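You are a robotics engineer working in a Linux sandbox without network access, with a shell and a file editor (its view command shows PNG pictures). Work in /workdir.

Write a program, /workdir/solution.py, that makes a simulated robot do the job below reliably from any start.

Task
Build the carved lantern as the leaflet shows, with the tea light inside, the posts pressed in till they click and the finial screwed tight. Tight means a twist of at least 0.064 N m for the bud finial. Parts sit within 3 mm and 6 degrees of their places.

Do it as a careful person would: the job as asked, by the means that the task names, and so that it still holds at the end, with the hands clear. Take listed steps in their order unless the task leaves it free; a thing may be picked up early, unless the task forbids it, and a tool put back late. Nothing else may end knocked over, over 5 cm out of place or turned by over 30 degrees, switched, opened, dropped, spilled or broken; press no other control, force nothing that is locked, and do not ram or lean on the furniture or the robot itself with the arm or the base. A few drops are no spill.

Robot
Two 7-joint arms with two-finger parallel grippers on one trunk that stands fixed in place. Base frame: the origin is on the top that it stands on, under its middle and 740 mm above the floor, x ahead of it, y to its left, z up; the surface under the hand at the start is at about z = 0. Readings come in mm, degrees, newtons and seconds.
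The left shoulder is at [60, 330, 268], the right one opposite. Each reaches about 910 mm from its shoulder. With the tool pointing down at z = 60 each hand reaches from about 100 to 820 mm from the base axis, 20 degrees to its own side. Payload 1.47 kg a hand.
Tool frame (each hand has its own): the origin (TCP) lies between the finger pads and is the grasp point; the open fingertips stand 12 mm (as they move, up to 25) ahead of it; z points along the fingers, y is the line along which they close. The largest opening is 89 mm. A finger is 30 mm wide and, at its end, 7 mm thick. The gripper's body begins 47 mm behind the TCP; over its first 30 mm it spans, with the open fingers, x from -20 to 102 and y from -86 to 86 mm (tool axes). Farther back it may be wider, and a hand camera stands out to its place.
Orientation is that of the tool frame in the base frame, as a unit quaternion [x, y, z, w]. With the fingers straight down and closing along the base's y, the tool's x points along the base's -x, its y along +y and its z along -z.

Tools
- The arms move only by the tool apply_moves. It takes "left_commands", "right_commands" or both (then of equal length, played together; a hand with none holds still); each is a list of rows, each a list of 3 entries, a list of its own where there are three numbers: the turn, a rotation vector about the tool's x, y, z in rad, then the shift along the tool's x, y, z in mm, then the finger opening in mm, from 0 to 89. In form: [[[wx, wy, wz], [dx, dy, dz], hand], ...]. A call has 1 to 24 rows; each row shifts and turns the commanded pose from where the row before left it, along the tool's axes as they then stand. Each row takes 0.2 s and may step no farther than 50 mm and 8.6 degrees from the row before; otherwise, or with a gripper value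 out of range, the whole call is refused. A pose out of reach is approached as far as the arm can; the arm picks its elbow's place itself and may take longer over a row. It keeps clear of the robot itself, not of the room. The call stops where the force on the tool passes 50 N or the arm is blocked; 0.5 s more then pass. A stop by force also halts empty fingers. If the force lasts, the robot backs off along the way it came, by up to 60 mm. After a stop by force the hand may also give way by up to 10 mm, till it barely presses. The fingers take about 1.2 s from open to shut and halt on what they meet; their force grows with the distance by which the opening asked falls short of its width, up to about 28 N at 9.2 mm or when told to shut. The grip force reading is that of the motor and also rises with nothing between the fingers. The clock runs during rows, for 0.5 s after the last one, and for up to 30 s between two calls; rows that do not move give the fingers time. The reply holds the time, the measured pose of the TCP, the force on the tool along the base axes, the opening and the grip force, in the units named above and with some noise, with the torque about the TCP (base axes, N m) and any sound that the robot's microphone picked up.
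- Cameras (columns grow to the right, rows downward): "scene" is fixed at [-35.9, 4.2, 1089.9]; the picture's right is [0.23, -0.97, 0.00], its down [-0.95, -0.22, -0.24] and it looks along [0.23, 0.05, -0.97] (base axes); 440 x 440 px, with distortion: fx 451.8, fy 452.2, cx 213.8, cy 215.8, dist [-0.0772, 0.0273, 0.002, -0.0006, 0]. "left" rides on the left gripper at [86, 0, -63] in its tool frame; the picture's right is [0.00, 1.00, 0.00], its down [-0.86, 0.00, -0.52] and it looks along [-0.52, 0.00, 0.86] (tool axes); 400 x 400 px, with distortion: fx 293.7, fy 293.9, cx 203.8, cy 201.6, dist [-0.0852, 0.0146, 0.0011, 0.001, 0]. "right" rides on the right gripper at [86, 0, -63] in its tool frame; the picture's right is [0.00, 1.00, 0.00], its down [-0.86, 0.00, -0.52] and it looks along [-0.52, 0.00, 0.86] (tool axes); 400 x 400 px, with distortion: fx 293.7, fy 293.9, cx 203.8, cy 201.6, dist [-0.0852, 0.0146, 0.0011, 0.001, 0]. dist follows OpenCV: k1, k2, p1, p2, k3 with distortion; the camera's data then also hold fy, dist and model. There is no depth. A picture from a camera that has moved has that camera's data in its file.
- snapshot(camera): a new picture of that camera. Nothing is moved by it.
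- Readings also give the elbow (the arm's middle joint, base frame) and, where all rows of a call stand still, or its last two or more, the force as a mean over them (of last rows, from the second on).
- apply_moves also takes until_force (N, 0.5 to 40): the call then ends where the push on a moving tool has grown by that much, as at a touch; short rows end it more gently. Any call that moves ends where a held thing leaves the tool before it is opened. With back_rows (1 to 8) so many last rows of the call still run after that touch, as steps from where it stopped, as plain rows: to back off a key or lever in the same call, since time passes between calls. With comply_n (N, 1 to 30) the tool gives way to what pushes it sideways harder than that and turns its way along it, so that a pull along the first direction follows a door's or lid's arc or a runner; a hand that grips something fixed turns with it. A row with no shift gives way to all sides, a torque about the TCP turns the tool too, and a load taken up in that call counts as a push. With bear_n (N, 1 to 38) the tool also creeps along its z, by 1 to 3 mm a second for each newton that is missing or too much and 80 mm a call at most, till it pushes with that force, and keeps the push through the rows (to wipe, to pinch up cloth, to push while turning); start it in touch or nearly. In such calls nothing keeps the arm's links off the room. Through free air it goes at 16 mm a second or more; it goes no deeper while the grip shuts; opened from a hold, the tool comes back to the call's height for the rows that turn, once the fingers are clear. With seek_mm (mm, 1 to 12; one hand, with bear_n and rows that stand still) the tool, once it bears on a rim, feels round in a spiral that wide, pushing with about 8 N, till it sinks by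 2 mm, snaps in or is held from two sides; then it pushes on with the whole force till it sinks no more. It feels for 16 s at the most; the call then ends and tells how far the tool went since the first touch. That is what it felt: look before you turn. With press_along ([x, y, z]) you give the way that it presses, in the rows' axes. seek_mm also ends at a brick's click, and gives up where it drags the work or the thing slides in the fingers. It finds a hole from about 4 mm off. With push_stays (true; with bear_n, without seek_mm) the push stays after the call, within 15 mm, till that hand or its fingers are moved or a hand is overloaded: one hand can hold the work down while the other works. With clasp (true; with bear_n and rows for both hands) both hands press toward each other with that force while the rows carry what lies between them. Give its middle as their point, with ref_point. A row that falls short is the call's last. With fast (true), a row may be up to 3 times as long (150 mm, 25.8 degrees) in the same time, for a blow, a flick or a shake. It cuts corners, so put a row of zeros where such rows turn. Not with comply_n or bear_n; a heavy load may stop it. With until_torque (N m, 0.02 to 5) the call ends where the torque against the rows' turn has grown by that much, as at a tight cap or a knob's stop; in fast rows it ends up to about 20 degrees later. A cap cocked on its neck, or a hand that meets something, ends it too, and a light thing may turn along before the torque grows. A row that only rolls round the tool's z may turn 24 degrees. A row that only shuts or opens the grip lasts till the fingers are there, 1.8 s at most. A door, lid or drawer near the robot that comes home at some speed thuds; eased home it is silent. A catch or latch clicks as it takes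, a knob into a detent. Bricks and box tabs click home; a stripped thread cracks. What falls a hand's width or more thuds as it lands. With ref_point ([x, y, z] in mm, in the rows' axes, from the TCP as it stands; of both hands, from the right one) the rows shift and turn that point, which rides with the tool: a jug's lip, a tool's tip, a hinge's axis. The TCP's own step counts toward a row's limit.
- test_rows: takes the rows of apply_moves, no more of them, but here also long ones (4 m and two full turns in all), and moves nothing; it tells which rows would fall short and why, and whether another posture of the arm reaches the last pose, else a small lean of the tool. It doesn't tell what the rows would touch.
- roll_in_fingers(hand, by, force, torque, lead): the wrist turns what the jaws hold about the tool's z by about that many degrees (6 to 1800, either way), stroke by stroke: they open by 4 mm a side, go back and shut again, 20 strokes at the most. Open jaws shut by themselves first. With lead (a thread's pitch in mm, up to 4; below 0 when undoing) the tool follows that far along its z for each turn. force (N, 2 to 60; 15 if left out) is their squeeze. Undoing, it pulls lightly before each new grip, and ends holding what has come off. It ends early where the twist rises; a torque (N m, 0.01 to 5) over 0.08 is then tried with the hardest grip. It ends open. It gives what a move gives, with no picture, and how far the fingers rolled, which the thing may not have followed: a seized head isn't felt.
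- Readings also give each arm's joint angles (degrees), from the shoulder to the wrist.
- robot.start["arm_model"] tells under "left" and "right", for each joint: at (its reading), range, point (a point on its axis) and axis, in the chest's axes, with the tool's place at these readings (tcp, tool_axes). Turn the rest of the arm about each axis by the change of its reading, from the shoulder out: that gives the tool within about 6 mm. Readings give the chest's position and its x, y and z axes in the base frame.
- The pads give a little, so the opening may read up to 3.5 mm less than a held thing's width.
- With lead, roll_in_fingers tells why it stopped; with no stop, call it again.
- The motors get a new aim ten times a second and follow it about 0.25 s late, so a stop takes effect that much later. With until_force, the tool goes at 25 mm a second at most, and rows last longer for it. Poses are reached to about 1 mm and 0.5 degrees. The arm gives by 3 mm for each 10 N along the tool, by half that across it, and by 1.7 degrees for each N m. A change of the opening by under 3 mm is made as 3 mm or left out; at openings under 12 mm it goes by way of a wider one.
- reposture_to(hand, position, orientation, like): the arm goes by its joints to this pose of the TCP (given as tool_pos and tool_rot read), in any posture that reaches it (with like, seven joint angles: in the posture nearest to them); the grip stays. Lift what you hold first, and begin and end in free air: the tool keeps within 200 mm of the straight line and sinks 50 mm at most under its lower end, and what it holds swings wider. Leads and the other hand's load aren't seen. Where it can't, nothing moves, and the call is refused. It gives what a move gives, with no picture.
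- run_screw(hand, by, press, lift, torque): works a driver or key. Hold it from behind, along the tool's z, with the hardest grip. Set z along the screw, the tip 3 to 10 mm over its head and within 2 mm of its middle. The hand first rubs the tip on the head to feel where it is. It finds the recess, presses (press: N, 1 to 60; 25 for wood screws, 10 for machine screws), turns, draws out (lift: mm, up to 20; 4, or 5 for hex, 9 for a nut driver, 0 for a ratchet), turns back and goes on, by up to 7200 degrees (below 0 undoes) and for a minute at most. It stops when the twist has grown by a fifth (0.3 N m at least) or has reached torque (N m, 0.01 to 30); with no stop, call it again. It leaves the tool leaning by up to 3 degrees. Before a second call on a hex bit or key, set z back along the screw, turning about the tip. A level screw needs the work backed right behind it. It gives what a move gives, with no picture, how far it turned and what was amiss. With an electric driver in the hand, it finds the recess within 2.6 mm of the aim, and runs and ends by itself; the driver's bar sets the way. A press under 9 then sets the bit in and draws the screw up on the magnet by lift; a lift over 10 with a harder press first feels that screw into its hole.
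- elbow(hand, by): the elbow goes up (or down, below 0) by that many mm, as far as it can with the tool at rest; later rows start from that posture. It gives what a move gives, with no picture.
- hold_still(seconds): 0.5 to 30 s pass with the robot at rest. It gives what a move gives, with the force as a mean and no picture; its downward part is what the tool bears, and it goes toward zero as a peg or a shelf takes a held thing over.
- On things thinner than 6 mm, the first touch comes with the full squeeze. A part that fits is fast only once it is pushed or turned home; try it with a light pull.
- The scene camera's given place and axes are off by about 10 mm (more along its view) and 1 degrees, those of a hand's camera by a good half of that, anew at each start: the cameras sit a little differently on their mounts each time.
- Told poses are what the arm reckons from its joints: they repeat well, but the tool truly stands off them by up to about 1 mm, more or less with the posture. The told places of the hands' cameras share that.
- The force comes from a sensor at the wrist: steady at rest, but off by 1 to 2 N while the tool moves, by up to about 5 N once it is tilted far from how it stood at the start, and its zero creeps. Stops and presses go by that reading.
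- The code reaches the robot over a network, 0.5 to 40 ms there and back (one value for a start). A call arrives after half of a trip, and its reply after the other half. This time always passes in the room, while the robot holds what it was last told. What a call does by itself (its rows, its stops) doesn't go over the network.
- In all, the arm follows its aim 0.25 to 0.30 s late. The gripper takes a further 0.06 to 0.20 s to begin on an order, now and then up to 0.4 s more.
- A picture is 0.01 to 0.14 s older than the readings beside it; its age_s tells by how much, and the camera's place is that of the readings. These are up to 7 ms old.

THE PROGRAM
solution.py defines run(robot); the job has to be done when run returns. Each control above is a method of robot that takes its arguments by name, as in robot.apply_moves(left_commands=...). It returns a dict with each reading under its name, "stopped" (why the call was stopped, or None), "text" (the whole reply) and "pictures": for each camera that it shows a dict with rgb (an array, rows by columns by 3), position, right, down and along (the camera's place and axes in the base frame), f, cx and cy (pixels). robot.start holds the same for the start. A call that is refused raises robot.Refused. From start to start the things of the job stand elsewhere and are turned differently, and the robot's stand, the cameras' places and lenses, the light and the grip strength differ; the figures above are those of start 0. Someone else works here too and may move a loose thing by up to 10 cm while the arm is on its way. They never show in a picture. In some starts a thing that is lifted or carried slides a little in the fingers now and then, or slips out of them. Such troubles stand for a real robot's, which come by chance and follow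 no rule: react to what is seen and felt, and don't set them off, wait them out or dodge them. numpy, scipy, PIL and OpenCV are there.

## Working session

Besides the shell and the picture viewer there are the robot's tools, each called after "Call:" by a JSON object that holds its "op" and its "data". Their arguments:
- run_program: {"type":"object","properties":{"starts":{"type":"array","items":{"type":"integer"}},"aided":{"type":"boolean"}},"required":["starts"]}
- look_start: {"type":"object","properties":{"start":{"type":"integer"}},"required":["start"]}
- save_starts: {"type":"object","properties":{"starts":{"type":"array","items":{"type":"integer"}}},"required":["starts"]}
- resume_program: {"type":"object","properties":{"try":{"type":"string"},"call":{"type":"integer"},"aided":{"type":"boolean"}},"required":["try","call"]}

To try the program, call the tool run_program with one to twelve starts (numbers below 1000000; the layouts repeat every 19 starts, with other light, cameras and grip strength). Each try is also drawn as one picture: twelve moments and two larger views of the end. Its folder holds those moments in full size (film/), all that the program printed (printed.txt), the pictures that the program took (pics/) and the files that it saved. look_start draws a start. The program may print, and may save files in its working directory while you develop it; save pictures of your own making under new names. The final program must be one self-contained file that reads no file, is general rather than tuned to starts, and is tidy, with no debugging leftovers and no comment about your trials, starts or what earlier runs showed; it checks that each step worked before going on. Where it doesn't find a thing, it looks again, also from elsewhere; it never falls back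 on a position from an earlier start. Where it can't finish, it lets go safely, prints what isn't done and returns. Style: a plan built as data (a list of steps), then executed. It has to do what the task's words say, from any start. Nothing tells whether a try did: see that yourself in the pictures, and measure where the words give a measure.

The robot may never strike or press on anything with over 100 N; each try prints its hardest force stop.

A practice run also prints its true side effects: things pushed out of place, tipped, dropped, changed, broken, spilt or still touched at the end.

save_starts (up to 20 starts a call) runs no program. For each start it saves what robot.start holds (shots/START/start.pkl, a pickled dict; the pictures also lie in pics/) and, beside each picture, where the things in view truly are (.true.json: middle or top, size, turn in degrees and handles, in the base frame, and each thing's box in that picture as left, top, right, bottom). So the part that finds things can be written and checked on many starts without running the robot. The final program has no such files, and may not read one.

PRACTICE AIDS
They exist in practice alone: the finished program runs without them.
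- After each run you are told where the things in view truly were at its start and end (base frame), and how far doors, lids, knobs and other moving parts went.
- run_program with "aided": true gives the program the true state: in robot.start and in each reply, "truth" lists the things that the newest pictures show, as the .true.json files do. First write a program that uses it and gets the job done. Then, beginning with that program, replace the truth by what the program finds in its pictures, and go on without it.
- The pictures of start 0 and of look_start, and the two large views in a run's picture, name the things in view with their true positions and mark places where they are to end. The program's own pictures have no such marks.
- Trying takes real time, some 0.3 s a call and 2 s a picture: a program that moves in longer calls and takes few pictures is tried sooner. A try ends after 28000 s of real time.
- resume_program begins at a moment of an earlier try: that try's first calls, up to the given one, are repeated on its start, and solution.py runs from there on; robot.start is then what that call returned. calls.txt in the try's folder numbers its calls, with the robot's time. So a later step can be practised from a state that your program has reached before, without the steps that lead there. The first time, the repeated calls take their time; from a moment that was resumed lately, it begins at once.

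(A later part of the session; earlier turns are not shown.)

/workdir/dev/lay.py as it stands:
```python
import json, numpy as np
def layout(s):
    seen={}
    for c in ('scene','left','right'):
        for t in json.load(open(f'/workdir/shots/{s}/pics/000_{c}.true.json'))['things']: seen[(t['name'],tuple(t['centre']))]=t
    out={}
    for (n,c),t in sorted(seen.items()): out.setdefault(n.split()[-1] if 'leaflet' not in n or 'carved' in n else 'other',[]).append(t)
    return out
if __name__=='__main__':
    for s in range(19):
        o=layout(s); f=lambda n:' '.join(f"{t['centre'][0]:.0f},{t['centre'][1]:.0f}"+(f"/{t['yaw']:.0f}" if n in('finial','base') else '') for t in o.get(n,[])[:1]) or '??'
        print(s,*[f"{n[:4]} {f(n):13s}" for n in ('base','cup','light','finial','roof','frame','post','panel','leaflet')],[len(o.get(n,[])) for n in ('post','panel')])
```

```bash
cd /workdir; cat src/h_job.py
```

```text
# ---------------------------------------------------------------- handling the parts

class NoWay(Failed):
    """Neither hand has the room or the reach for something."""


class Moved(Failed):
    """A thing is not where it was last seen."""

    def __init__(self, thing):
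        super().__init__(f"the {thing.name} is not where it was")
        self.thing = thing


# pose: the tool in the thing's frame; opening: of the fingers before they shut; width: of what they then hold;
# back: how far behind the grip the hand pauses for a look.
Grip = namedtuple("Grip", "pose opening width back")

# seats: the poses that the part may take on its support; entry: how far above its seat it can first meet a rim;
# inside: the height under which it is past that rim; force: with which it is lowered home;
# standoff: how far the hand stands back to look past the part.
Fitting = namedtuple("Fitting", "grips seats entry inside force standoff")

# Sideways offsets with which a part is offered to its place, one for each attempt.
OFFERS = ((0, 0), (0, 0), (0.8, 0), (0, 0.8), (-0.8, 0), (0, -0.8), (1.5, 1.5), (-1.5, -1.5), (1.5, -1.5), (-1.5, 1.5))


class Handling(Bench):
    """Reaching for things, taking them and putting them somewhere."""

    # ------------------------------------------------------------ room and reach

    def room(self, points, solids):
        """The least distance, up to 120, from the points to the solids, the robot's stand and the scenery."""
        least, low, high = 120.0, points.min(axis=0), points.max(axis=0)
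        for planes in solids + FIXTURES + self.scenery:
            if (np.minimum(planes[:, :3] * low, planes[:, :3] * high).sum(axis=1) + planes[:, 3]).max() < least:
                least = min(least, (planes[:, :3] @ points.T + planes[:, 3:]).max(axis=0).min())
        return least

    def strain(self, hand, tool, opening, solids):
        """How awkward it is to come down to this pose of the tool; infinite where that can't be done."""
        twist, stretch = hand.polar(tool @ at(z=-WRIST_BACK))[2], hand.stretch(tool)
        if abs(twist) > 150 or stretch < FOLDED or hand.stretch(at(z=60) @ tool) > STRETCH:
            return math.inf
        points = hand.body(tool, opening)
        shifts = (0, 0, 0), (0, 0, 30), (0, 0, 90), -55 * tool[:3, 2]
        room = self.room(np.vstack([points + shift for shift in shifts]), solids)
        if room < 4:
            return math.inf
        return ((twist / 120) ** 4 + (stretch / 450) ** 4 + (FOLDED / stretch) ** 4 + lean_of(tool @ DOWN) / 8
                + (max(0.0, 20 - room) / 8) ** 2)

    def crowding(self, thing, goal):
        """How much the thing, put there, would be in the way of picking up the others."""
        return sum((110 / max(30.0, norm(other.pose[:2, 3] - goal[:2, 3]))) ** 4 for other in self.things
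                   if other is not thing and other.pose is not None and other.seat is None and other not in self.racks)

    def options(self, hand, thing, grips, goals):
        """The ways in which this hand can carry the thing, each with its cost."""
        solids = self.solids(thing)
        picks = [(0.0, hand.hold)] if hand.load else [
            (self.strain(hand, thing.pose @ grip.pose, grip.opening, solids), grip) for grip in grips]
        for pick, grip in sorted(picks, key=lambda pick: pick[0])[:8]:
            for goal in goals if pick < math.inf else ():
                cost = pick + self.strain(hand, goal @ grip.pose, grip.width + 16, solids)
                if cost < math.inf:
                    yield cost + self.crowding(thing, goal) + 0.5 * (hand is not self.busy), hand, thing, grip, goal

    def choose(self, things, grips, goals):
        """The hand, thing, grip and goal that make the easiest carry. A thing that is in a hand stays there."""
        pairs = [(hand, hand.load) for hand in self.hands if hand.load] or itertools.product(self.hands, things)
        options = [option for hand, thing in pairs for option in self.options(hand, thing, grips, goals)]
        for cost, hand, thing, grip, goal in sorted(options, key=lambda option: option[0])[:24]:
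            self.use(hand)
            start, end = hand.aim if hand.load else thing.pose @ grip.pose, goal @ grip.pose
            if hand.reaches(hand.route(start, 200) + hand.route(end, end[2, 3] + 60, start)):
                print("choose", thing.name, hand.side, round(cost, 2), np.round(hand.polar(start)), np.round(hand.polar(end)))  # dev
                return hand, thing, grip, goal
        raise NoWay(f"there is no way to carry the {things[0].name}")

    def travel(self, hand, goal):
        """Take the hand to the goal, over everything that is on the table."""
        solids = self.solids()
        tallest = max(carry(t.pose, t.shape.edges[:, :3])[:, 2].max() for t in self.things if t.pose is not None)
        hang = max(tool[2, 3] - hand.outline(tool)[:, 2].min() for tool in (hand.aim, goal))
        for height in tallest + hang + np.array([25, 70, 130]):
            poses = hand.route(goal, height)
            if all(self.room(hand.outline(tool), solids) > 10 for tool in poses if tool[2, 3] > height - 1):
                break
        hand.move(poses)

    # ------------------------------------------------------------ looking

    def cover(self, hand, view, *but):
        """The solids that may hide something in the view."""
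        load = moved(hand.load.shape, view.tool @ hand.held).solids if hand.load else []
        return self.solids(*but) + load

    def sight(self, hand, view, things, reach):
        """Fit things that stand together to the view and correct their poses. Returns how far off they were."""
        lead = things[0]
        spot = at(*carry(lead.pose, lead.shape.edges[:, :3]).mean(axis=0)[:2])
        shape = joined(*[moved(thing.shape, inv(spot) @ thing.pose) for thing in things])
        turns = lead.symmetry or lean_of(lead.pose) > 30
        grid = (steps(reach, 1.5), steps(reach, 1.5), 0, 0, 0, steps(reach, 1.5) if turns else 0)
        print("sight", lead.name, end="")  # dev
        fit = follow([view], shape, spot, (0.8, 0.8, 0.3, 0, 0, 0.5 * bool(turns)), grid,
                     self.cover(hand, view, *things))
        if fit.score < 0.33 or fit.count < 15:
            raise Moved(lead)
        for thing in things:
            thing.pose = fit.pose @ inv(spot) @ thing.pose
        return norm(fit.pose[:2, 3] - spot[:2, 3]) + 0.3 * abs(yaw_of(fit.pose))

    def sight_load(self, hand, view):
        """Fit the held thing to the view: it may have slid and tipped between the fingers."""
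        tips = bool(hand.load.symmetry)
        print("load", end="")  # dev
        fit = follow([view], moved(hand.load.shape, hand.held), view.tool,
                     np.array([0.5, 0.3, 0.4, 0.2 * tips, 0.3 * tips, 0.3 * tips]),
                     (steps(5, 1), 0, steps(9, 1), 0, steps(6, 1) if tips else 0, 0))
        hand.held = inv(view.tool) @ fit.pose @ hand.held

    def rise(self, hand, thing):
        """How far above its pose the thing shows; infinite if it doesn't show there."""
        view = hand.look()
        print("rise", thing.name, end="")  # dev
        fit = follow([view], thing.shape, thing.pose, (0.6, 0.6, 1, 0, 0, 0.5 * bool(thing.symmetry)),
                     (0, 0, np.arange(-2.0, 25), 0, 0, 0), self.cover(hand, view, thing))
        return fit.pose[2, 3] - thing.pose[2, 3] if fit.score > 0.33 else math.inf

    # ------------------------------------------------------------ taking and placing

    def take(self, hand, thing, grip):
        """Pick the thing up."""
        company = [thing.rack, thing] if thing.rack else [thing]
        hand.opening = grip.opening
        self.travel(hand, thing.pose @ grip.pose @ at(z=-grip.back))
        if self.sight(hand, hand.look(), company, 6) > 6:
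            raise Moved(thing)
        goal = thing.pose @ grip.pose
        hand.line(goal @ at(z=8 - grip.back))
        try:
            if hand.play(hand.straight(goal, 8), until_force=5) or self.sight(hand, hand.look(), company, 6) > 3:
                raise Moved(thing)
            hand.grip(0)
            if abs(hand.width - grip.width) > 4:
                hand.grip(grip.opening)
                raise Moved(thing)
        except Moved:
            hand.line(goal @ at(z=-grip.back))
            raise
        before = inv(hand.tool) @ thing.pose
        if not thing.rack:
            self.spots.append(thing.pose[:2, 3])
        hand.load, hand.hold, hand.held = thing, grip, at(y=-(before @ grip.pose)[1, 3]) @ before
        thing.pose = thing.rack = None
        hand.heard = ""
        hand.line(hand.lifted(25), 8)

    def offer(self, hand, support, seat, fitting):
        """Lower the held part into its seat on the support, the first of some things that stand together."""
        def tool_for(height, offset=(0, 0), standoff=0.0):
            return support[0].pose @ seat @ at(*offset, height) @ inv(hand.held) @ at(-standoff)

        def height():
            print("  at", coords(inv(support[0].pose @ seat) @ hand.tool @ hand.held))  # dev
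            return (inv(support[0].pose @ seat) @ hand.tool @ hand.held)[2, 3]

        def look(reach):
            view = hand.look()
            self.sight_load(hand, view)
            self.sight(hand, view, support, reach)

        clear = fitting.entry + 25
        self.travel(hand, tool_for(clear, standoff=fitting.standoff))
        look(9)
        for number, offset in enumerate(OFFERS):
            if number or not fitting.standoff:
                hand.line(tool_for(clear if fitting.standoff else fitting.entry + 6), 12)
                hand.line(hand.aim @ at(-fitting.standoff), 25)
                look(3)
            if fitting.standoff:
                hand.line(tool_for(clear), 25)
            hand.line(tool_for(fitting.entry + 4, offset), 12)
            print("offer", offset)  # dev
            if not hand.play(hand.straight(tool_for(fitting.inside - 3, offset), 1.0), until_force=3):
                break
            if height() > fitting.inside:
                hand.bear(5)
            if height() > fitting.inside:
                hand.bear(5, seek_mm=2)
            if height() < fitting.inside:
                break
            hand.line(hand.lifted(4))
        else:
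            raise Failed(f"the {hand.load.name} does not go into its place")
        hand.lower(height() + 4, fitting.force, 3.0)
        return height()

    def let_go(self, hand, opening):
        hand.load.pose, hand.load = hand.tool @ hand.held, None
        hand.grip(opening)

    def set_down(self, hand, goal):
        """Set the held thing down on the table."""
        thing = hand.load
        self.travel(hand, at(z=20) @ goal @ inv(hand.held))
        self.sight_load(hand, hand.look())
        hand.line(at(z=5) @ goal @ inv(hand.held))
        hand.lower(10, 2, 1.0)
        print("set down", coords(inv(goal) @ hand.tool @ hand.held))  # dev
        self.let_go(hand, hand.hold.opening)
        thing.pose = placed(goal, (*thing.pose[:2, 3], goal[2, 3]))
        hand.line(hand.aim @ at(z=-50), 10)

    def free_spots(self, thing, count):
        """The best places to set a small thing down: in the open, away from the lantern and near where it lies."""
        solids = self.solids(thing)

        def merit(spot):
            room = min(self.room(np.array([(*spot, z)]), solids) for z in (5.0, 60.0, 120.0))
            lantern = norm(spot - self.base.pose[:2, 3])
            return min(room, 110) + min(lantern - 240, 0) - 0.1 * norm(spot - thing.pose[:2, 3]) - 1000 * (room < 45)

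        chosen = []
        for spot in sorted(self.spots, key=merit, reverse=True):
            if len(chosen) < count and merit(spot) > -500 and all(norm(spot - other) > 70 for other in chosen):
                chosen.append(spot)
        return chosen
```

```bash
cd /workdir; cat src/i_job.py; cat dev/full.py; cat dev/build.py; ls dev
```

```text
# ---------------------------------------------------------------- the job

def turns(step, start=0):
    return [at(yaw=yaw) for yaw in range(start, 360, step)]


def from_above(z, yaws, opening, width, back, pitches=(0,)):
    """Grips on the part's axis, with the tool's origin at that height while it is upright."""
    tip = fingertip(width)
    return [Grip(yaw @ tool_at((0, 0, z - tip + abs(pitch) / 6), 0, pitch) @ at(z=-tip), opening, width, back)
            for yaw in yaws for pitch in pitches]


def all_round(*seats):
    return [side @ seat for side in turns(90) for seat in seats]


CUP_FITTING = Fitting(from_above(31, turns(15), 65, 47, 55, (0, -15, 15)), [at(z=20) @ t for t in turns(30)], 6, 2.5, 4, 0)
LIGHT_FITTING = Fitting(from_above(36, turns(15), 55, 38, 60, (0, -15, 15)), [at(z=30) @ t for t in turns(30)], 8, 2.5, 4, 0)
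POST_FITTING = Fitting(from_above(106, turns(90), 42, 22, 65),
                       all_round(*[at(PITCH, PITCH, BASE_TOP - TENON) @ t for t in turns(90)]), 16, 10, 6, 0)
PANEL_FITTING = Fitting(from_above(108, turns(180, 90), 26, 6, 45),
                        all_round(*[at(PITCH, 0, BASE_TOP) @ t for t in turns(180)]), 109, 103, 5, 0)
FRAME_FITTING = Fitting([Grip(grip, 58, 29.5, 60) for grip in all_round(*[tool_at((0, 46.25, 28), a) for a in (0, 180)])],
                        all_round(at(z=134)), 11, 4.5, 8, 60)
ROOF_FITTING = Fitting(from_above(72, turns(90, 45), 55, 23.5, 60, (0, -15, 15)), all_round(at(z=140.5)), 7.5, 2.5, 8, 70)
FINIAL_FITTING = Fitting(from_above(34, turns(15), 55, 29, 60), [at(z=NECK_TOP) @ t for t in turns(30)], 12, 8.3, 3, 0)
THREAD_PITCH = 1.0
TWIST = 0.1             # N m; a margin over the 0.064 N m that count as tight


class Job(Handling):
    """The steps of building the lantern."""

    def bring(self, parts, fitting, support):
        """Take one of the parts and lower it into a free seat. Returns the hand, the seat and the height left."""
        parts = [part for part in parts if part.seat is None]
        for part in parts:
            self.stand_up(part)
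        goals = [support[0].pose @ seat for seat in fitting.seats]
        goals = [goal for goal in goals if all(norm(goal[:3, 3] - other.pose[:3, 3]) > 3 for other in self.lantern)]
        hand, part, grip, goal = self.choose(parts, fitting.grips, goals)
        seat = inv(support[0].pose) @ goal
        if hand.load is None:
            self.take(hand, part, grip)
        return hand, seat, self.offer(hand, support, seat, fitting)

    def join(self, part, seat):
        part.seat, part.pose = seat, self.base.pose @ seat
        self.lantern.append(part)

    def fit(self, parts, fitting):
        """Put one of the parts in its place on the lantern."""
        hand, seat, _ = self.bring(parts, fitting, self.lantern)
        part = hand.load
        self.let_go(hand, hand.hold.width + 16)
        self.join(part, seat)
        hand.line(hand.lifted(hand.hold.back), 15)
        print("RISE", part.name, self.rise(hand, part))  # dev

    def push(self, thing, top, force):
        """Press down on a fitted part with the shut fingertips. Returns how far it then stands above its seat."""
        hand, tip = self.busy, fingertip(0)
        hand.grip(0)
        hand.line(placed(hand.aim, carry(thing.pose, (0, 0, top + tip + 10))))
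        hand.lower(16, 3)
        print("touch", hand.tool[2, 3] - tip - top - thing.pose[2, 3])  # dev
        hand.lower(16, force, 1.0)
        left = hand.tool[2, 3] - tip - top - thing.pose[2, 3]
        print("pressed", left, hand.read("ft_force"), hand.heard)  # dev
        hand.line(hand.lifted(25), 8)
        return left

    def click(self):
        """Press the newest post home."""
        for force in (26, 32, 38):
            self.push(self.lantern[-1], POST_LENGTH, force)
            if "snap" in self.busy.heard or "click" in self.busy.heard:
                return
        raise Failed("the post did not click")

    def stand_up(self, thing):
        """Stand a lying part up on a free spot; where it lies badly for that, lay it down better first."""
        if any(hand.load for hand in self.hands):
            return
        if thing.pose is None:
            self.locate(thing)
        while lean_of(thing.pose) > 45:
            bulb = carry(thing.pose, (0, 0, 22))
            tip = math.degrees(math.atan2(thing.pose[1, 2], thing.pose[0, 2]))

            def across(yaw, pitch, roll=0):
                tool = tool_at(bulb, yaw, pitch, roll)
                ends = carry(tool, [(x, y, 0) for x in (-15, 15) for y in (-28, 28)])
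                overlap = min(11.0, (ends[:, 2].min() - 1.5) / -tool[2, 2])
                return Grip(inv(thing.pose) @ tool @ at(z=overlap - fingertip(29)), 42, 29, 55)

            slanted = across(tip + 180, -30)
            places = [at(*spot) @ turn for spot in self.free_spots(thing, 6) for turn in turns(30)]
            try:
                hand, _, grip, goal = self.choose([thing], [slanted], places)
            except NoWay:
                solids = self.solids(thing)
                goals = [place @ inv(at(*bulb[:2], 0, tip)) @ thing.pose for place in places]
                goals.sort(key=lambda goal: min(self.strain(hand, goal @ slanted.pose, slanted.opening, solids)
                                                for hand in self.hands))
                grips = [across(tip + flip, *slant) for flip in (0, 180)
                         for slant in ((0, 0), (-15, 0), (15, 0), (30, 0), (0, 15), (0, -15))]
                hand, _, grip, goal = self.choose([thing], grips, goals[:12])
            self.take(hand, thing, grip)
            self.set_down(hand, goal)

    def ready_finial(self):
        """Stand the finial up before the growing lantern hems it in, if there is room for that by now."""
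        try:
            self.stand_up(self.finial)
        except NoWay:
            pass

    def screw_on(self):
        """Put the finial on the roof's stud and turn it down until the twist rises."""
        finial = self.finial
        if finial.seat is None:
            hand, seat, left = self.bring([finial], FINIAL_FITTING, [self.roof])
            if left > FINIAL_FITTING.inside:
                raise Failed("the finial is not on the stud")
            self.join(finial, inv(self.base.pose) @ self.roof.pose @ seat)
            hand.load = None
        hand = self.busy
        for _ in range(6):
            stopped = hand.call("roll_in_fingers", hand=hand.side, by=1080, lead=THREAD_PITCH, torque=TWIST)["stopped"]
            hand.aim, hand.opening = hand.tool, 44
            left = self.rise(hand, finial)
            print("rolled", stopped, left)  # dev
            if left == math.inf:
                raise Failed("the finial has come off the stud")
            hand.line(tool_at(carry(finial.pose, (0, 0, 34 + left)), twist_and_swing(hand.aim)[0]))
            if stopped and left < 2.2:
                return
        raise Failed("the finial does not screw down")

    def tighten(self):
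        """Twist the finial a degree at a time until the wrist shows that it is tight."""
        hand = self.busy
        for _ in range(8):
            hand.line(tool_at(hand.aim[:3, 3], hand.outward(hand.aim[:3, 3])), 20)
            zero = hand.twist()
            hand.grip(0)
            twist = 0.0
            for _ in range(30):
                hand.play([hand.aim @ at(yaw=1.0)])
                twist = hand.twist() - zero
                if twist >= TWIST:
                    break
            print("twist", twist)  # dev
            hand.grip(44)
            if twist >= TWIST:
                hand.line(hand.lifted(45), 15)
                return
        raise Failed("the finial does not get tight")

    # ------------------------------------------------------------ setbacks

    def recover(self, trouble):
        """Find out how things stand after a step has failed."""
        for hand in self.hands:
            thing = hand.load
            if thing and hand.width < hand.hold.width - 4:
                hand.load = None
                hand.look()  # dev
                self.locate(thing, hand.tool[:2, 3])
        if isinstance(trouble, Moved):
            if trouble.thing.seat is not None:
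                self.locate_lantern()
            elif trouble.thing.rack is None and trouble.thing not in self.racks:
                self.locate(trouble.thing, trouble.thing.pose[:2, 3])

    def withdraw(self):
        """Put down what the hands hold and take them out of the way."""
        for hand in sorted(self.hands, key=lambda h: h is not self.busy):
            self.park(hand)


# ---------------------------------------------------------------- the plan

Step = namedtuple("Step", "text action arguments")
ATTEMPTS = 4


def make_plan(job):
    ordinals = "first", "second", "third", "fourth"
    plan = [Step("look over the table", job.survey, ()),
            Step("put the cup in the base", job.fit, ([job.cup], CUP_FITTING)),
            Step("put the tea light in the cup", job.fit, ([job.light], LIGHT_FITTING))]
    for nth in ordinals:
        plan += [Step("get the finial ready", job.ready_finial, ()),
                 Step(f"put the {nth} post in the base", job.fit, (job.posts, POST_FITTING)),
                 Step(f"press the {nth} post till it clicks", job.click, ())]
    plan += [Step(f"slide the {nth} panel into its grooves", job.fit, (job.panels, PANEL_FITTING)) for nth in ordinals]
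    return plan + [Step("put the top frame on the posts", job.fit, ([job.frame], FRAME_FITTING)),
                   Step("put the roof on the frame", job.fit, ([job.roof], ROOF_FITTING)),
                   Step("screw the finial on", job.screw_on, ()),
                   Step("twist the finial tight", job.tighten, ())]


def carry_out(job, step):
    for attempt in range(1, ATTEMPTS + 1):
        try:
            return step.action(*step.arguments)
        except Failed as trouble:
            if attempt == ATTEMPTS:
                raise
            print(f"Trying again to {step.text}: {trouble}.")
            job.recover(trouble)


def run(robot):
    job = Job(robot)
    plan = make_plan(job)
    for number, step in enumerate(plan):
        try:
            carry_out(job, step)
        except (Failed, robot.Refused) as trouble:
            print(f"Stopped: {trouble}. Not done: {'; '.join(left.text for left in plan[number:])}.")
            break
    else:
        print("The lantern is built.")
    job.withdraw()
import sys as _sys, time as _time, traceback as _tb
RESUME=None
#RESUME
def run(robot):
    robot=Recorder(robot); job=Job(robot); L,R=job.hands; robot.hands={'left':L,'right':R}
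    plan=make_plan(job); first=0; out=_sys.stdout; _sys.stdout=robot._log; t0=_time.time()
    def say(*a): print(*a,file=out); print(*a)
    if RESUME: load_state(robot,job,*RESUME[:2]); first=RESUME[2]
    rec=job.recover
    def recover(trouble):
        say(f'! c{robot._n} {robot.tag}: {trouble}'); rec(trouble)
    job.recover=recover
    try:
        for n,step in list(enumerate(plan))[first:]:
            robot.tag=f's{n} '+step.text[:22]; print('=====',n,step.text)
            carry_out(job,step)
            job.busy.play([job.busy.aim]); save_state(robot,job,f'next {n+1}')
        say('BUILT',robot._n,'calls',round(_time.time()-t0),'s')
    except (Failed,robot.Refused) as e: say(f'STOPPED c{robot._n} {robot.tag}: {e}')
    except Exception: say(_tb.format_exc()[-900:])
    try: job.withdraw()
    finally: _sys.stdout=out; robot._log.flush()
import sys, glob, re
src=''.join(open(f).read() for f in sorted(glob.glob('/workdir/src/*.py')))
if sys.argv[1]=='final':
    src=''.join(l for l in src.splitlines(True) if not l.rstrip().endswith('# dev')).rstrip()+'\n'
    src=re.sub(r'\n{4,}','\n\n\n',src)
else:
    src+=open('/workdir/dev/rec.py').read()+open(sys.argv[1]).read()
open('/workdir/solution.py','w').write(src); compile(src,'s','exec'); print(len(src.splitlines()),'lines')
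ba0.py
build.py
c1.py
chk.py
corr0.npy
dv.py
full.py
ik.py
lay.py
lg.sh
lib0.py
lib1.py
m1.py
m2.py
m3.py
mont.py
overview.py
rec.py
shapefit.py
sim.py
t1.py
t2.py
t3.py
t4.py
t5.py
t6.py
t7.py
v0.py
x1.py
x2.py
x3.py
x4.py
x5.py
x6.py
```

```bash
cd /workdir; cat dev/rec.py; cat dev/ik.py; cat dev/sim.py; cat dev/m3.py; cat dev/dv.py; cat dev/lg.sh
```

```text
# ---- development recorder
import pickle as _pickle
np.set_printoptions(precision=2, suppress=True, linewidth=220)
class Recorder:
    def __init__(s, robot):
        s._r=robot; s.start=robot.start; s.Refused=robot.Refused; s._last=dict(robot.start); s._n=0; s._k=0; s._f=open('shots.pk','wb'); s._log=open('log.txt','w'); s.tag=''; s.hands={}
    def __getattr__(s, name):
        fn=getattr(s._r,name)
        def call(**kw):
            s._n+=1
            r=fn(**kw)
            if name=='snapshot':
                c=kw['camera']; p=dict(r['pictures'][c]); p['cam']=c; p['name']=f"c{s._n} {s.tag}"; p['truth']=r.get('truth'); p['call']=s._n
                for h in ('left','right'):
                    for k in ('tool_pos','tool_rot','gripper_width'): p[h+'_'+k]=s._last[h+'_'+k]
                if c in s.hands: p['mount']=s.hands[c].mount
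                _pickle.dump(p,s._f); s._f.flush(); print(s._n,'snap',c,'#',s._k,file=s._log); s._k+=1
            elif name=='test_rows': print(s._n,'test',r['text'][:200],file=s._log)
            else:
                s._last.update(r); h=kw.get('hand') or ('left' if 'left_commands' in kw else 'right' if 'right_commands' in kw else getattr(s,'_h','left')); s._h=h
                T=pose(r[h+'_tool_pos'],Rotation.from_quat(r[h+'_tool_rot']).as_rotvec(degrees=True)); y,sw=twist_and_swing(T)
                ex=[l[:160] if not l.startswith('stopped in row') or 'as much as was asked' not in l else 'TOUCH' for l in r['text'].split('\n') if not l.startswith(('left_','right_','chest','time','truth','left joints','right joints'))]
                o={k:v for k,v in kw.items() if 'commands' not in k and k!='hand'}
                s.line=f"{s._n} t{r['time']} {name[:5]} {h[0]} {T[:3,3]} y{y:.1f} {sw[:2]} F{r[h+'_ft_force']} T{r[h+'_ft_torque']} w{r[h+'_gripper_width']} g{r[h+'_grasp_force']} J7 {r[h+'_joint angles'][6]} el{r[h+'_elbow'][2]:.0f} {o or ''} {ex or ''}"
                print(s.line,file=s._log); s._log.flush()
            return r
        return call

def _state(b):
    return dict(busy=b.hands.index(b.busy),things={k:(t.pose,t.seat,t.shape if 'rack' in t.name else None) for k,t in enumerate(b.things)},lantern=[b.things.index(t) for t in b.lantern],racked=[t.rack is not None for t in b.things],scenery=b.scenery,spots=b.spots,readings={k:v for k,v in b.hands[0].readings.items() if k not in ('pictures','truth')},
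        hands=[dict(mount=h.mount,aim=h.aim,opening=h.opening,held=h.held,hold=h.hold and tuple(h.hold),load=h.load and b.things.index(h.load)) for h in b.hands])
def save_state(robot,b,tag):
    st=_state(b); st['things']={k:(p,s,None if sh is None else tuple(sh)) for k,(p,s,sh) in st['things'].items()}
    _pickle.dump(st,open(f'state_{robot._n}.pk','wb')); print(f'== state {robot._n} {tag}',file=robot._log)
def load_state(robot,b,run,call):
    import glob
    st=_pickle.load(open(glob.glob(f'/workdir/runs/{run}/state_{call}.pk')[0],'rb')); robot._n=call
    b.lantern[:]=[b.things[k] for k in st['lantern']]
    for k,t in enumerate(b.things):
        t.pose,t.seat,sh=st['things'][k]
        if sh is not None: t.shape=Shape(*sh)
    for r,ps in ((b.post_rack,b.posts),(b.panel_rack,b.panels)):
        for p in ps: p.rack=r if st['racked'][b.things.index(p)] else None
    b.scenery=st['scenery']; b.spots=st.get('spots',[]); b.hands[0].readings.update(st['readings']); robot._last.update(st['readings'])
    b.busy=b.hands[st.get('busy',0)]
    for h,d in zip(b.hands,st['hands']):
        h.__dict__.update(d); h.hold=Grip(*d['hold']) if d.get('hold') else None; h.load=d['load'] and b.things[d['load']]
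import pickle, numpy as np, sys
from scipy.spatial.transform import Rotation as Rot
from scipy.optimize import minimize, least_squares
from lib1 import *
d=pickle.load(open('../shots/0/start.pkl','rb'))
def fk(m,q):
    R=np.eye(3); t=np.zeros(3); pts=[]
    for a,p,dq in zip(np.array(m['axis']),np.array(m['point']),np.radians(q-np.array(m['at']))):
        pts.append(R@p+t); Q=Rot.from_rotvec(a*dq).as_matrix(); t=R@(p-Q@p)+t; R=R@Q
    off=np.array([0,0,268.])
    return R@m['tcp']+t+off, R@np.array(m['tool_axes']).T, np.array(pts)+off
if __name__=='__main__':
  m=d['arm_model']['left']; rng=np.random.default_rng(0); lim=np.array(m['range'])
  for r,z in ((139,112),(139,200),(139,290),(162,75),(162,200),(176,27),(176,200),(200,112),(240,112),(240,290)):
    P=np.array([60+r,330,z]); best=[]
    for k in range(12):
        q0=np.array([0,-50,0,160,0,50,0])+rng.normal(size=7)*[60,20,60,10,40,20,40]; q0=np.clip(q0,lim[:,0]+3,lim[:,1]-3)
        def res(q):
            p,R,pts=fk(m,q); return np.r_[p-P,200*Rot.from_matrix(R.T@rz(180)@DOWN).as_rotvec(),0.002*(600-pts[3,2])]
        s=least_squares(res,q0,bounds=(lim[:,0]+2,lim[:,1]-2),max_nfev=60)
        if np.abs(s.fun[:6]).max()<0.5: best.append((fk(m,s.x)[2][3,2],s.x))
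    best.sort(key=lambda b:-b[0]); print(r,z,[(round(b[0]),np.round(b[1])) for b in best[:2]])
from dv import *
from lay import layout
import pickle
class Fake:
    Refused=Exception
    def __init__(s,st): s.start=pickle.load(open(f'/workdir/shots/{st}/start.pkl','rb'))
    def test_rows(s,**k): return {'text':''}
class Sim(Job):
    def park(s,h): h.aim=tool_at((250,560*h.sign,330),h.outward((250,560*h.sign,330)))
    def note(s,h,T,op,what,but):
        so=s.solids(but); s.log.append(f"{what}{h.side[0].upper()}{s.room(h.body(T,op),so):.0f}"+(f'({h.stretch(T):.0f})' if not 170<h.stretch(T)<560 else '')+('*' if lean_of(T@DOWN)>5 else ''))
    def take(s,h,t,g):
        h.aim=t.pose@g.pose; s.note(h,h.aim,g.opening,t.name.split()[-1][:3],t)
        if not t.rack: s.spots.append(t.pose[:2,3])
        h.load,h.hold,h.held=t,g,inv(g.pose); t.pose=t.rack=None
    def set_down(s,h,goal): h.aim=goal@h.hold.pose; s.note(h,h.aim,h.hold.opening,'>',h.load); h.load.pose=goal; h.load=None
    def offer(s,h,sup,seat,f): h.aim=sup[0].pose@seat@h.hold.pose; s.note(h,h.aim,h.hold.width+16,'>',h.load); return 0
    def fit(s,t,f):
        h,seat,_=s.bring(t,f,s.lantern); s.join(h.load,seat); h.load=None
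    def click(s): pass
    def tighten(s): pass
    def screw_on(s): s.bring([s.finial],FINIAL_FITTING,[s.roof])
    def survey(s): pass
def make(st):
    j=Sim(Fake(st)); j.log=[]; o=layout(st); P=lambda t,z=0,d=0: at(*t['centre'][:2],z,t['yaw']+d)
    j.base.pose=P(o['base'][0]); j.cup.pose=P(o['cup'][0]); j.light.pose=P(o['light'][0]) if 'light' in o else at(88,31)
    j.frame.pose=P(o['frame'][0]); j.roof.pose=P(o['roof'][0]); j.finial.pose=P(o['finial'][0])@j.finial.rests[0]
    for r,sh,ps,z,n in ((j.post_rack,POST_RACK,j.posts,6,'post'),(j.panel_rack,PANEL_RACK,j.panels,4,'panel')):
        r.pose=at(*np.mean([t['centre'][:2] for t in o[n]],0)); r.shape=sh
        for p,sl in zip(ps,RACK_SLOTS): p.pose,p.rack=r.pose@at(sl,0,z),r
    c=o['leaflet'][0]['centre'] if 'leaflet' in o else (633,-230)
    j.scenery=solid([(c[0]-98+x,c[1]+y,z) for x,z in LEAFLET_SECTION for y in (-212,212)]).solids+block((170,450),(j.post_rack.pose[1,3]+310,900),(0,28)).solids
    ymat=j.post_rack.pose[1,3]+270
    for q in CELLS[::10,::10].reshape(-1,2):
        if abs(q[0]-340)<190 and abs(q[1])<560 and q[1]<ymat-50 and j.room(np.array([[*q,3.]]),j.solids())>55: j.spots.append(q)
    return j
if __name__=='__main__':
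    import io,contextlib
    for st in map(int,sys.argv[1:]) if sys.argv[1:] else range(19):
        j=make(st); t0=time.time(); bad=[]
        with contextlib.redirect_stdout(io.StringIO()):
            for step in make_plan(j):
                try: step.action(*step.arguments)
                except Failed as e: j.log.append('FAIL:'+str(e)[-8:])
        print(st,f'{time.time()-t0:.0f}s',' '.join(j.log).replace(' >','>'))
from dv import *
run,start=sys.argv[1:3]; P=load(run,start)
idx=[int(a) for a in sys.argv[4:]] or range(len(P)); sc=float(sys.argv[3])
sheet([draw(mkview(P[i]),[],sc,label=f"#{i} {P[i]['cam']} {P[i]['name']}") for i in idx],int(1650/(400*sc)))
import types, sys, glob, pickle, json, os, time
ROOT='/workdir/'
for f in sorted(glob.glob(ROOT+'src/*.py')): exec(compile(open(f).read(),f,'exec'),globals())
np.set_printoptions(precision=2,suppress=True,linewidth=200)
def mkview(p,mount=MOUNT,w=None):
    c=p['cam']; v=View(p,types.SimpleNamespace(tool=pose(p[c+'_tool_pos']),width=p.get(c+'_gripper_width',89) if w is None else w,mount=mount)); v.name=p.get('name',''); return v
def draw(v,items,sc=2,crop=None,others=(),gain=1.0,label='',size=None):
    im=np.clip(v.rgb[:,:,::-1]*gain,0,255).astype(np.uint8); x0=y0=0
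    tr=[]
    for shape,T in items:
        e=v.visible(shape,T,others)
        if len(e): px,n=v.traces(e,T); g,c=v.nearest_edges(px,n,1.5); tr.append((px,(np.abs(g)<0.8)&(c>0.08)))
    if crop and tr:
        a=np.vstack([t[0] for t in tr]); c=(a.min(0)+a.max(0))/2; h=int(min(200,(a.max(0)-a.min(0)).max()/2+12))
        x0,y0=np.clip((c-h).astype(int),0,400-2*h); im=im[y0:y0+2*h,x0:x0+2*h]; sc=crop/(2*h)
    im=cv2.resize(im,(crop or int(400*sc),)*2,interpolation=cv2.INTER_CUBIC)
    if crop and not tr: sc=crop/400
    for px,ok in tr:
        for q,o in zip((px-(x0,y0)+0.5)*sc-0.5,ok): cv2.circle(im,tuple(int(t) for t in np.rint(q)),1,(0,255,0) if o else (255,80,0),-1)
    im=im[::-1,::-1].copy(); cv2.putText(im,label or getattr(v,'name',''),(3,14),0,0.45,(0,255,255),1); return im
def sheet(ims,cols,name='a'):
    ims=list(ims)
    while len(ims)%cols: ims.append(np.zeros_like(ims[0]))
    cv2.imwrite(ROOT+f'out/{name}.png',np.vstack([np.hstack(ims[i:i+cols]) for i in range(0,len(ims),cols)]))
def load(run,start='*'):
    d=glob.glob(ROOT+f'runs/{int(run):03d}_start{start}')[0]; out=[]
    with open(d+'/shots.pk','rb') as f:
        while True:
            try: out.append(pickle.load(f))
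            except EOFError: return out
#!/bin/bash
# lg.sh RUN START FROM TO [width]: log lines between two calls
f=/workdir/runs/$(printf %03d $1)_start$2/log.txt
awk -v a=$3 -v b=$4 '/^[0-9]+ /{n=$1} n>=a && n<=b' $f | sed -E 's/ T\[[^]]*\]//; s/ +/ /g; s/\[ /[/g; s/ ?\]/]/g; s/ apply//; s/hand out of reach, approached as far as the arm can/OOR/; s/until_force/uf/' | cut -c1-${5:-230}
```

```bash
cd /workdir; python3 dev/lay.py; ls runs | tail -12; ls runs/020_start3 | head -30
```

```text
0 base 181,128/-74   cup 329,161       ligh 365,75        fini 364,318/167   roof 222,464       fram 302,-229      post 181,260       pane 181,-40       leaf 531,106       [4, 4]
1 base 247,23/31     cup 388,67        ligh 119,-81       fini 528,303/155   roof 302,308       fram 217,-318      post 231,160       pane 231,-140      leaf 551,33        [4, 4]
2 base 272,55/-81    cup 423,84        ligh ??            fini 409,375/-63   roof 225,281       fram 269,-311      post 231,160       pane 231,-140      leaf 583,20        [4, 4]
3 base 277,125/-109  cup 422,120       ligh 494,148       fini 442,479/-77   roof 296,413       fram 429,-179      post 281,260       pane 281,-40       leaf 633,120       [4, 4]
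4 base 309,-1/-74    cup 357,315       ligh 438,-24       fini 437,109/61    roof 217,291       fram 362,-316      post 231,160       pane 231,-140      leaf 585,-62       [4, 4]
5 base 228,-28/10    cup 453,-9        ligh 180,-179      fini 361,-66/-17   roof 362,250       fram 221,-362      post 281,110       pane 281,-190      leaf 614,-19       [4, 4]
6 base 272,19/-125   cup 416,43        ligh 451,-68       fini 119,94/137    roof 254,347       fram 432,-294      post 231,160       pane 231,-140      leaf 583,20        [4, 4]
7 base 244,18/-91    cup 411,61        ligh 433,-9        fini 434,254/-38   roof 278,316       fram 272,-317      post 231,160       pane 231,-140      leaf 583,20        [4, 4]
8 base 239,-116/148  cup 426,95        ligh 340,-456      fini 431,217/12    roof 249,174       fram 198,-440      post 281,10        pane 281,-290      leaf 633,-130      [4, 4]
9 base 294,63/-89    cup 130,-80       ligh 406,49        fini 166,2/95      roof 345,331       fram 372,-333      post 231,160       pane 231,-140      leaf 573,-37       [4, 4]
10 base 228,-11/65    cup 548,266       ligh 386,-358      fini 448,-83/-20   roof 229,303       fram 196,-359      post 281,110       pane 281,-190      leaf 630,5         [4, 4]
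11 base 232,-10/-178  cup 420,-11       ligh 493,92        fini 470,189/28    roof 274,297       fram 383,-449      post 281,110       pane 281,-190      leaf 633,-30       [4, 4]
12 base 248,25/-157   cup 374,225       ligh 165,-151      fini 447,333/59    roof 228,353       fram 429,-302      post 231,160       pane 231,-140      leaf 575,47        [4, 4]
13 base 293,79/92     cup 477,37        ligh 137,84        fini 406,71/-73    roof 254,380       fram 392,-266      post 281,210       pane 281,-90       leaf 632,58        [4, 4]
14 base 290,-15/-118  cup 432,55        ligh 456,-40       fini 444,200/133   roof 248,263       fram 455,-450      post 281,110       pane 281,-190      leaf 633,-30       [4, 4]
15 base 358,86/-97    cup 134,67        ligh 453,-217      fini 201,158/58    roof 245,408       fram 322,-298      post 281,210       pane 281,-90       leaf 626,73        [4, 4]
16 base 265,-226/-107 cup 435,-220      ligh 170,-60       fini 487,99/-167   roof 346,72        fram 138,-488      post 281,-90       pane 281,-390      leaf ??            [4, 4]
17 base 206,16/46     cup 410,-234      ligh 299,218       fini 534,276/-104  roof 234,344       fram 315,-362      post 231,160       pane 231,-140      leaf 580,-40       [4, 4]
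18 base 199,-89/-23   cup 345,-54       ligh 470,-341      fini 140,167/162   roof 357,190       fram 265,-406      post 281,60        pane 281,-240      leaf 621,-117      [4, 4]
014_start26
015_start26
016_start26
017_start26
018_start26
019_start2
019_start3
019_start4
020_start1
020_start2
020_start3
020_start4
calls.txt
film
film.png
log.txt
pics
printed.txt
shots.pk
solution.py
state_119.pk
state_151.pk
state_173.pk
state_179.pk
state_180.pk
state_202.pk
state_208.pk
state_209.pk
state_250.pk
state_256.pk
state_257.pk
state_77.pk
state_99.pk
```

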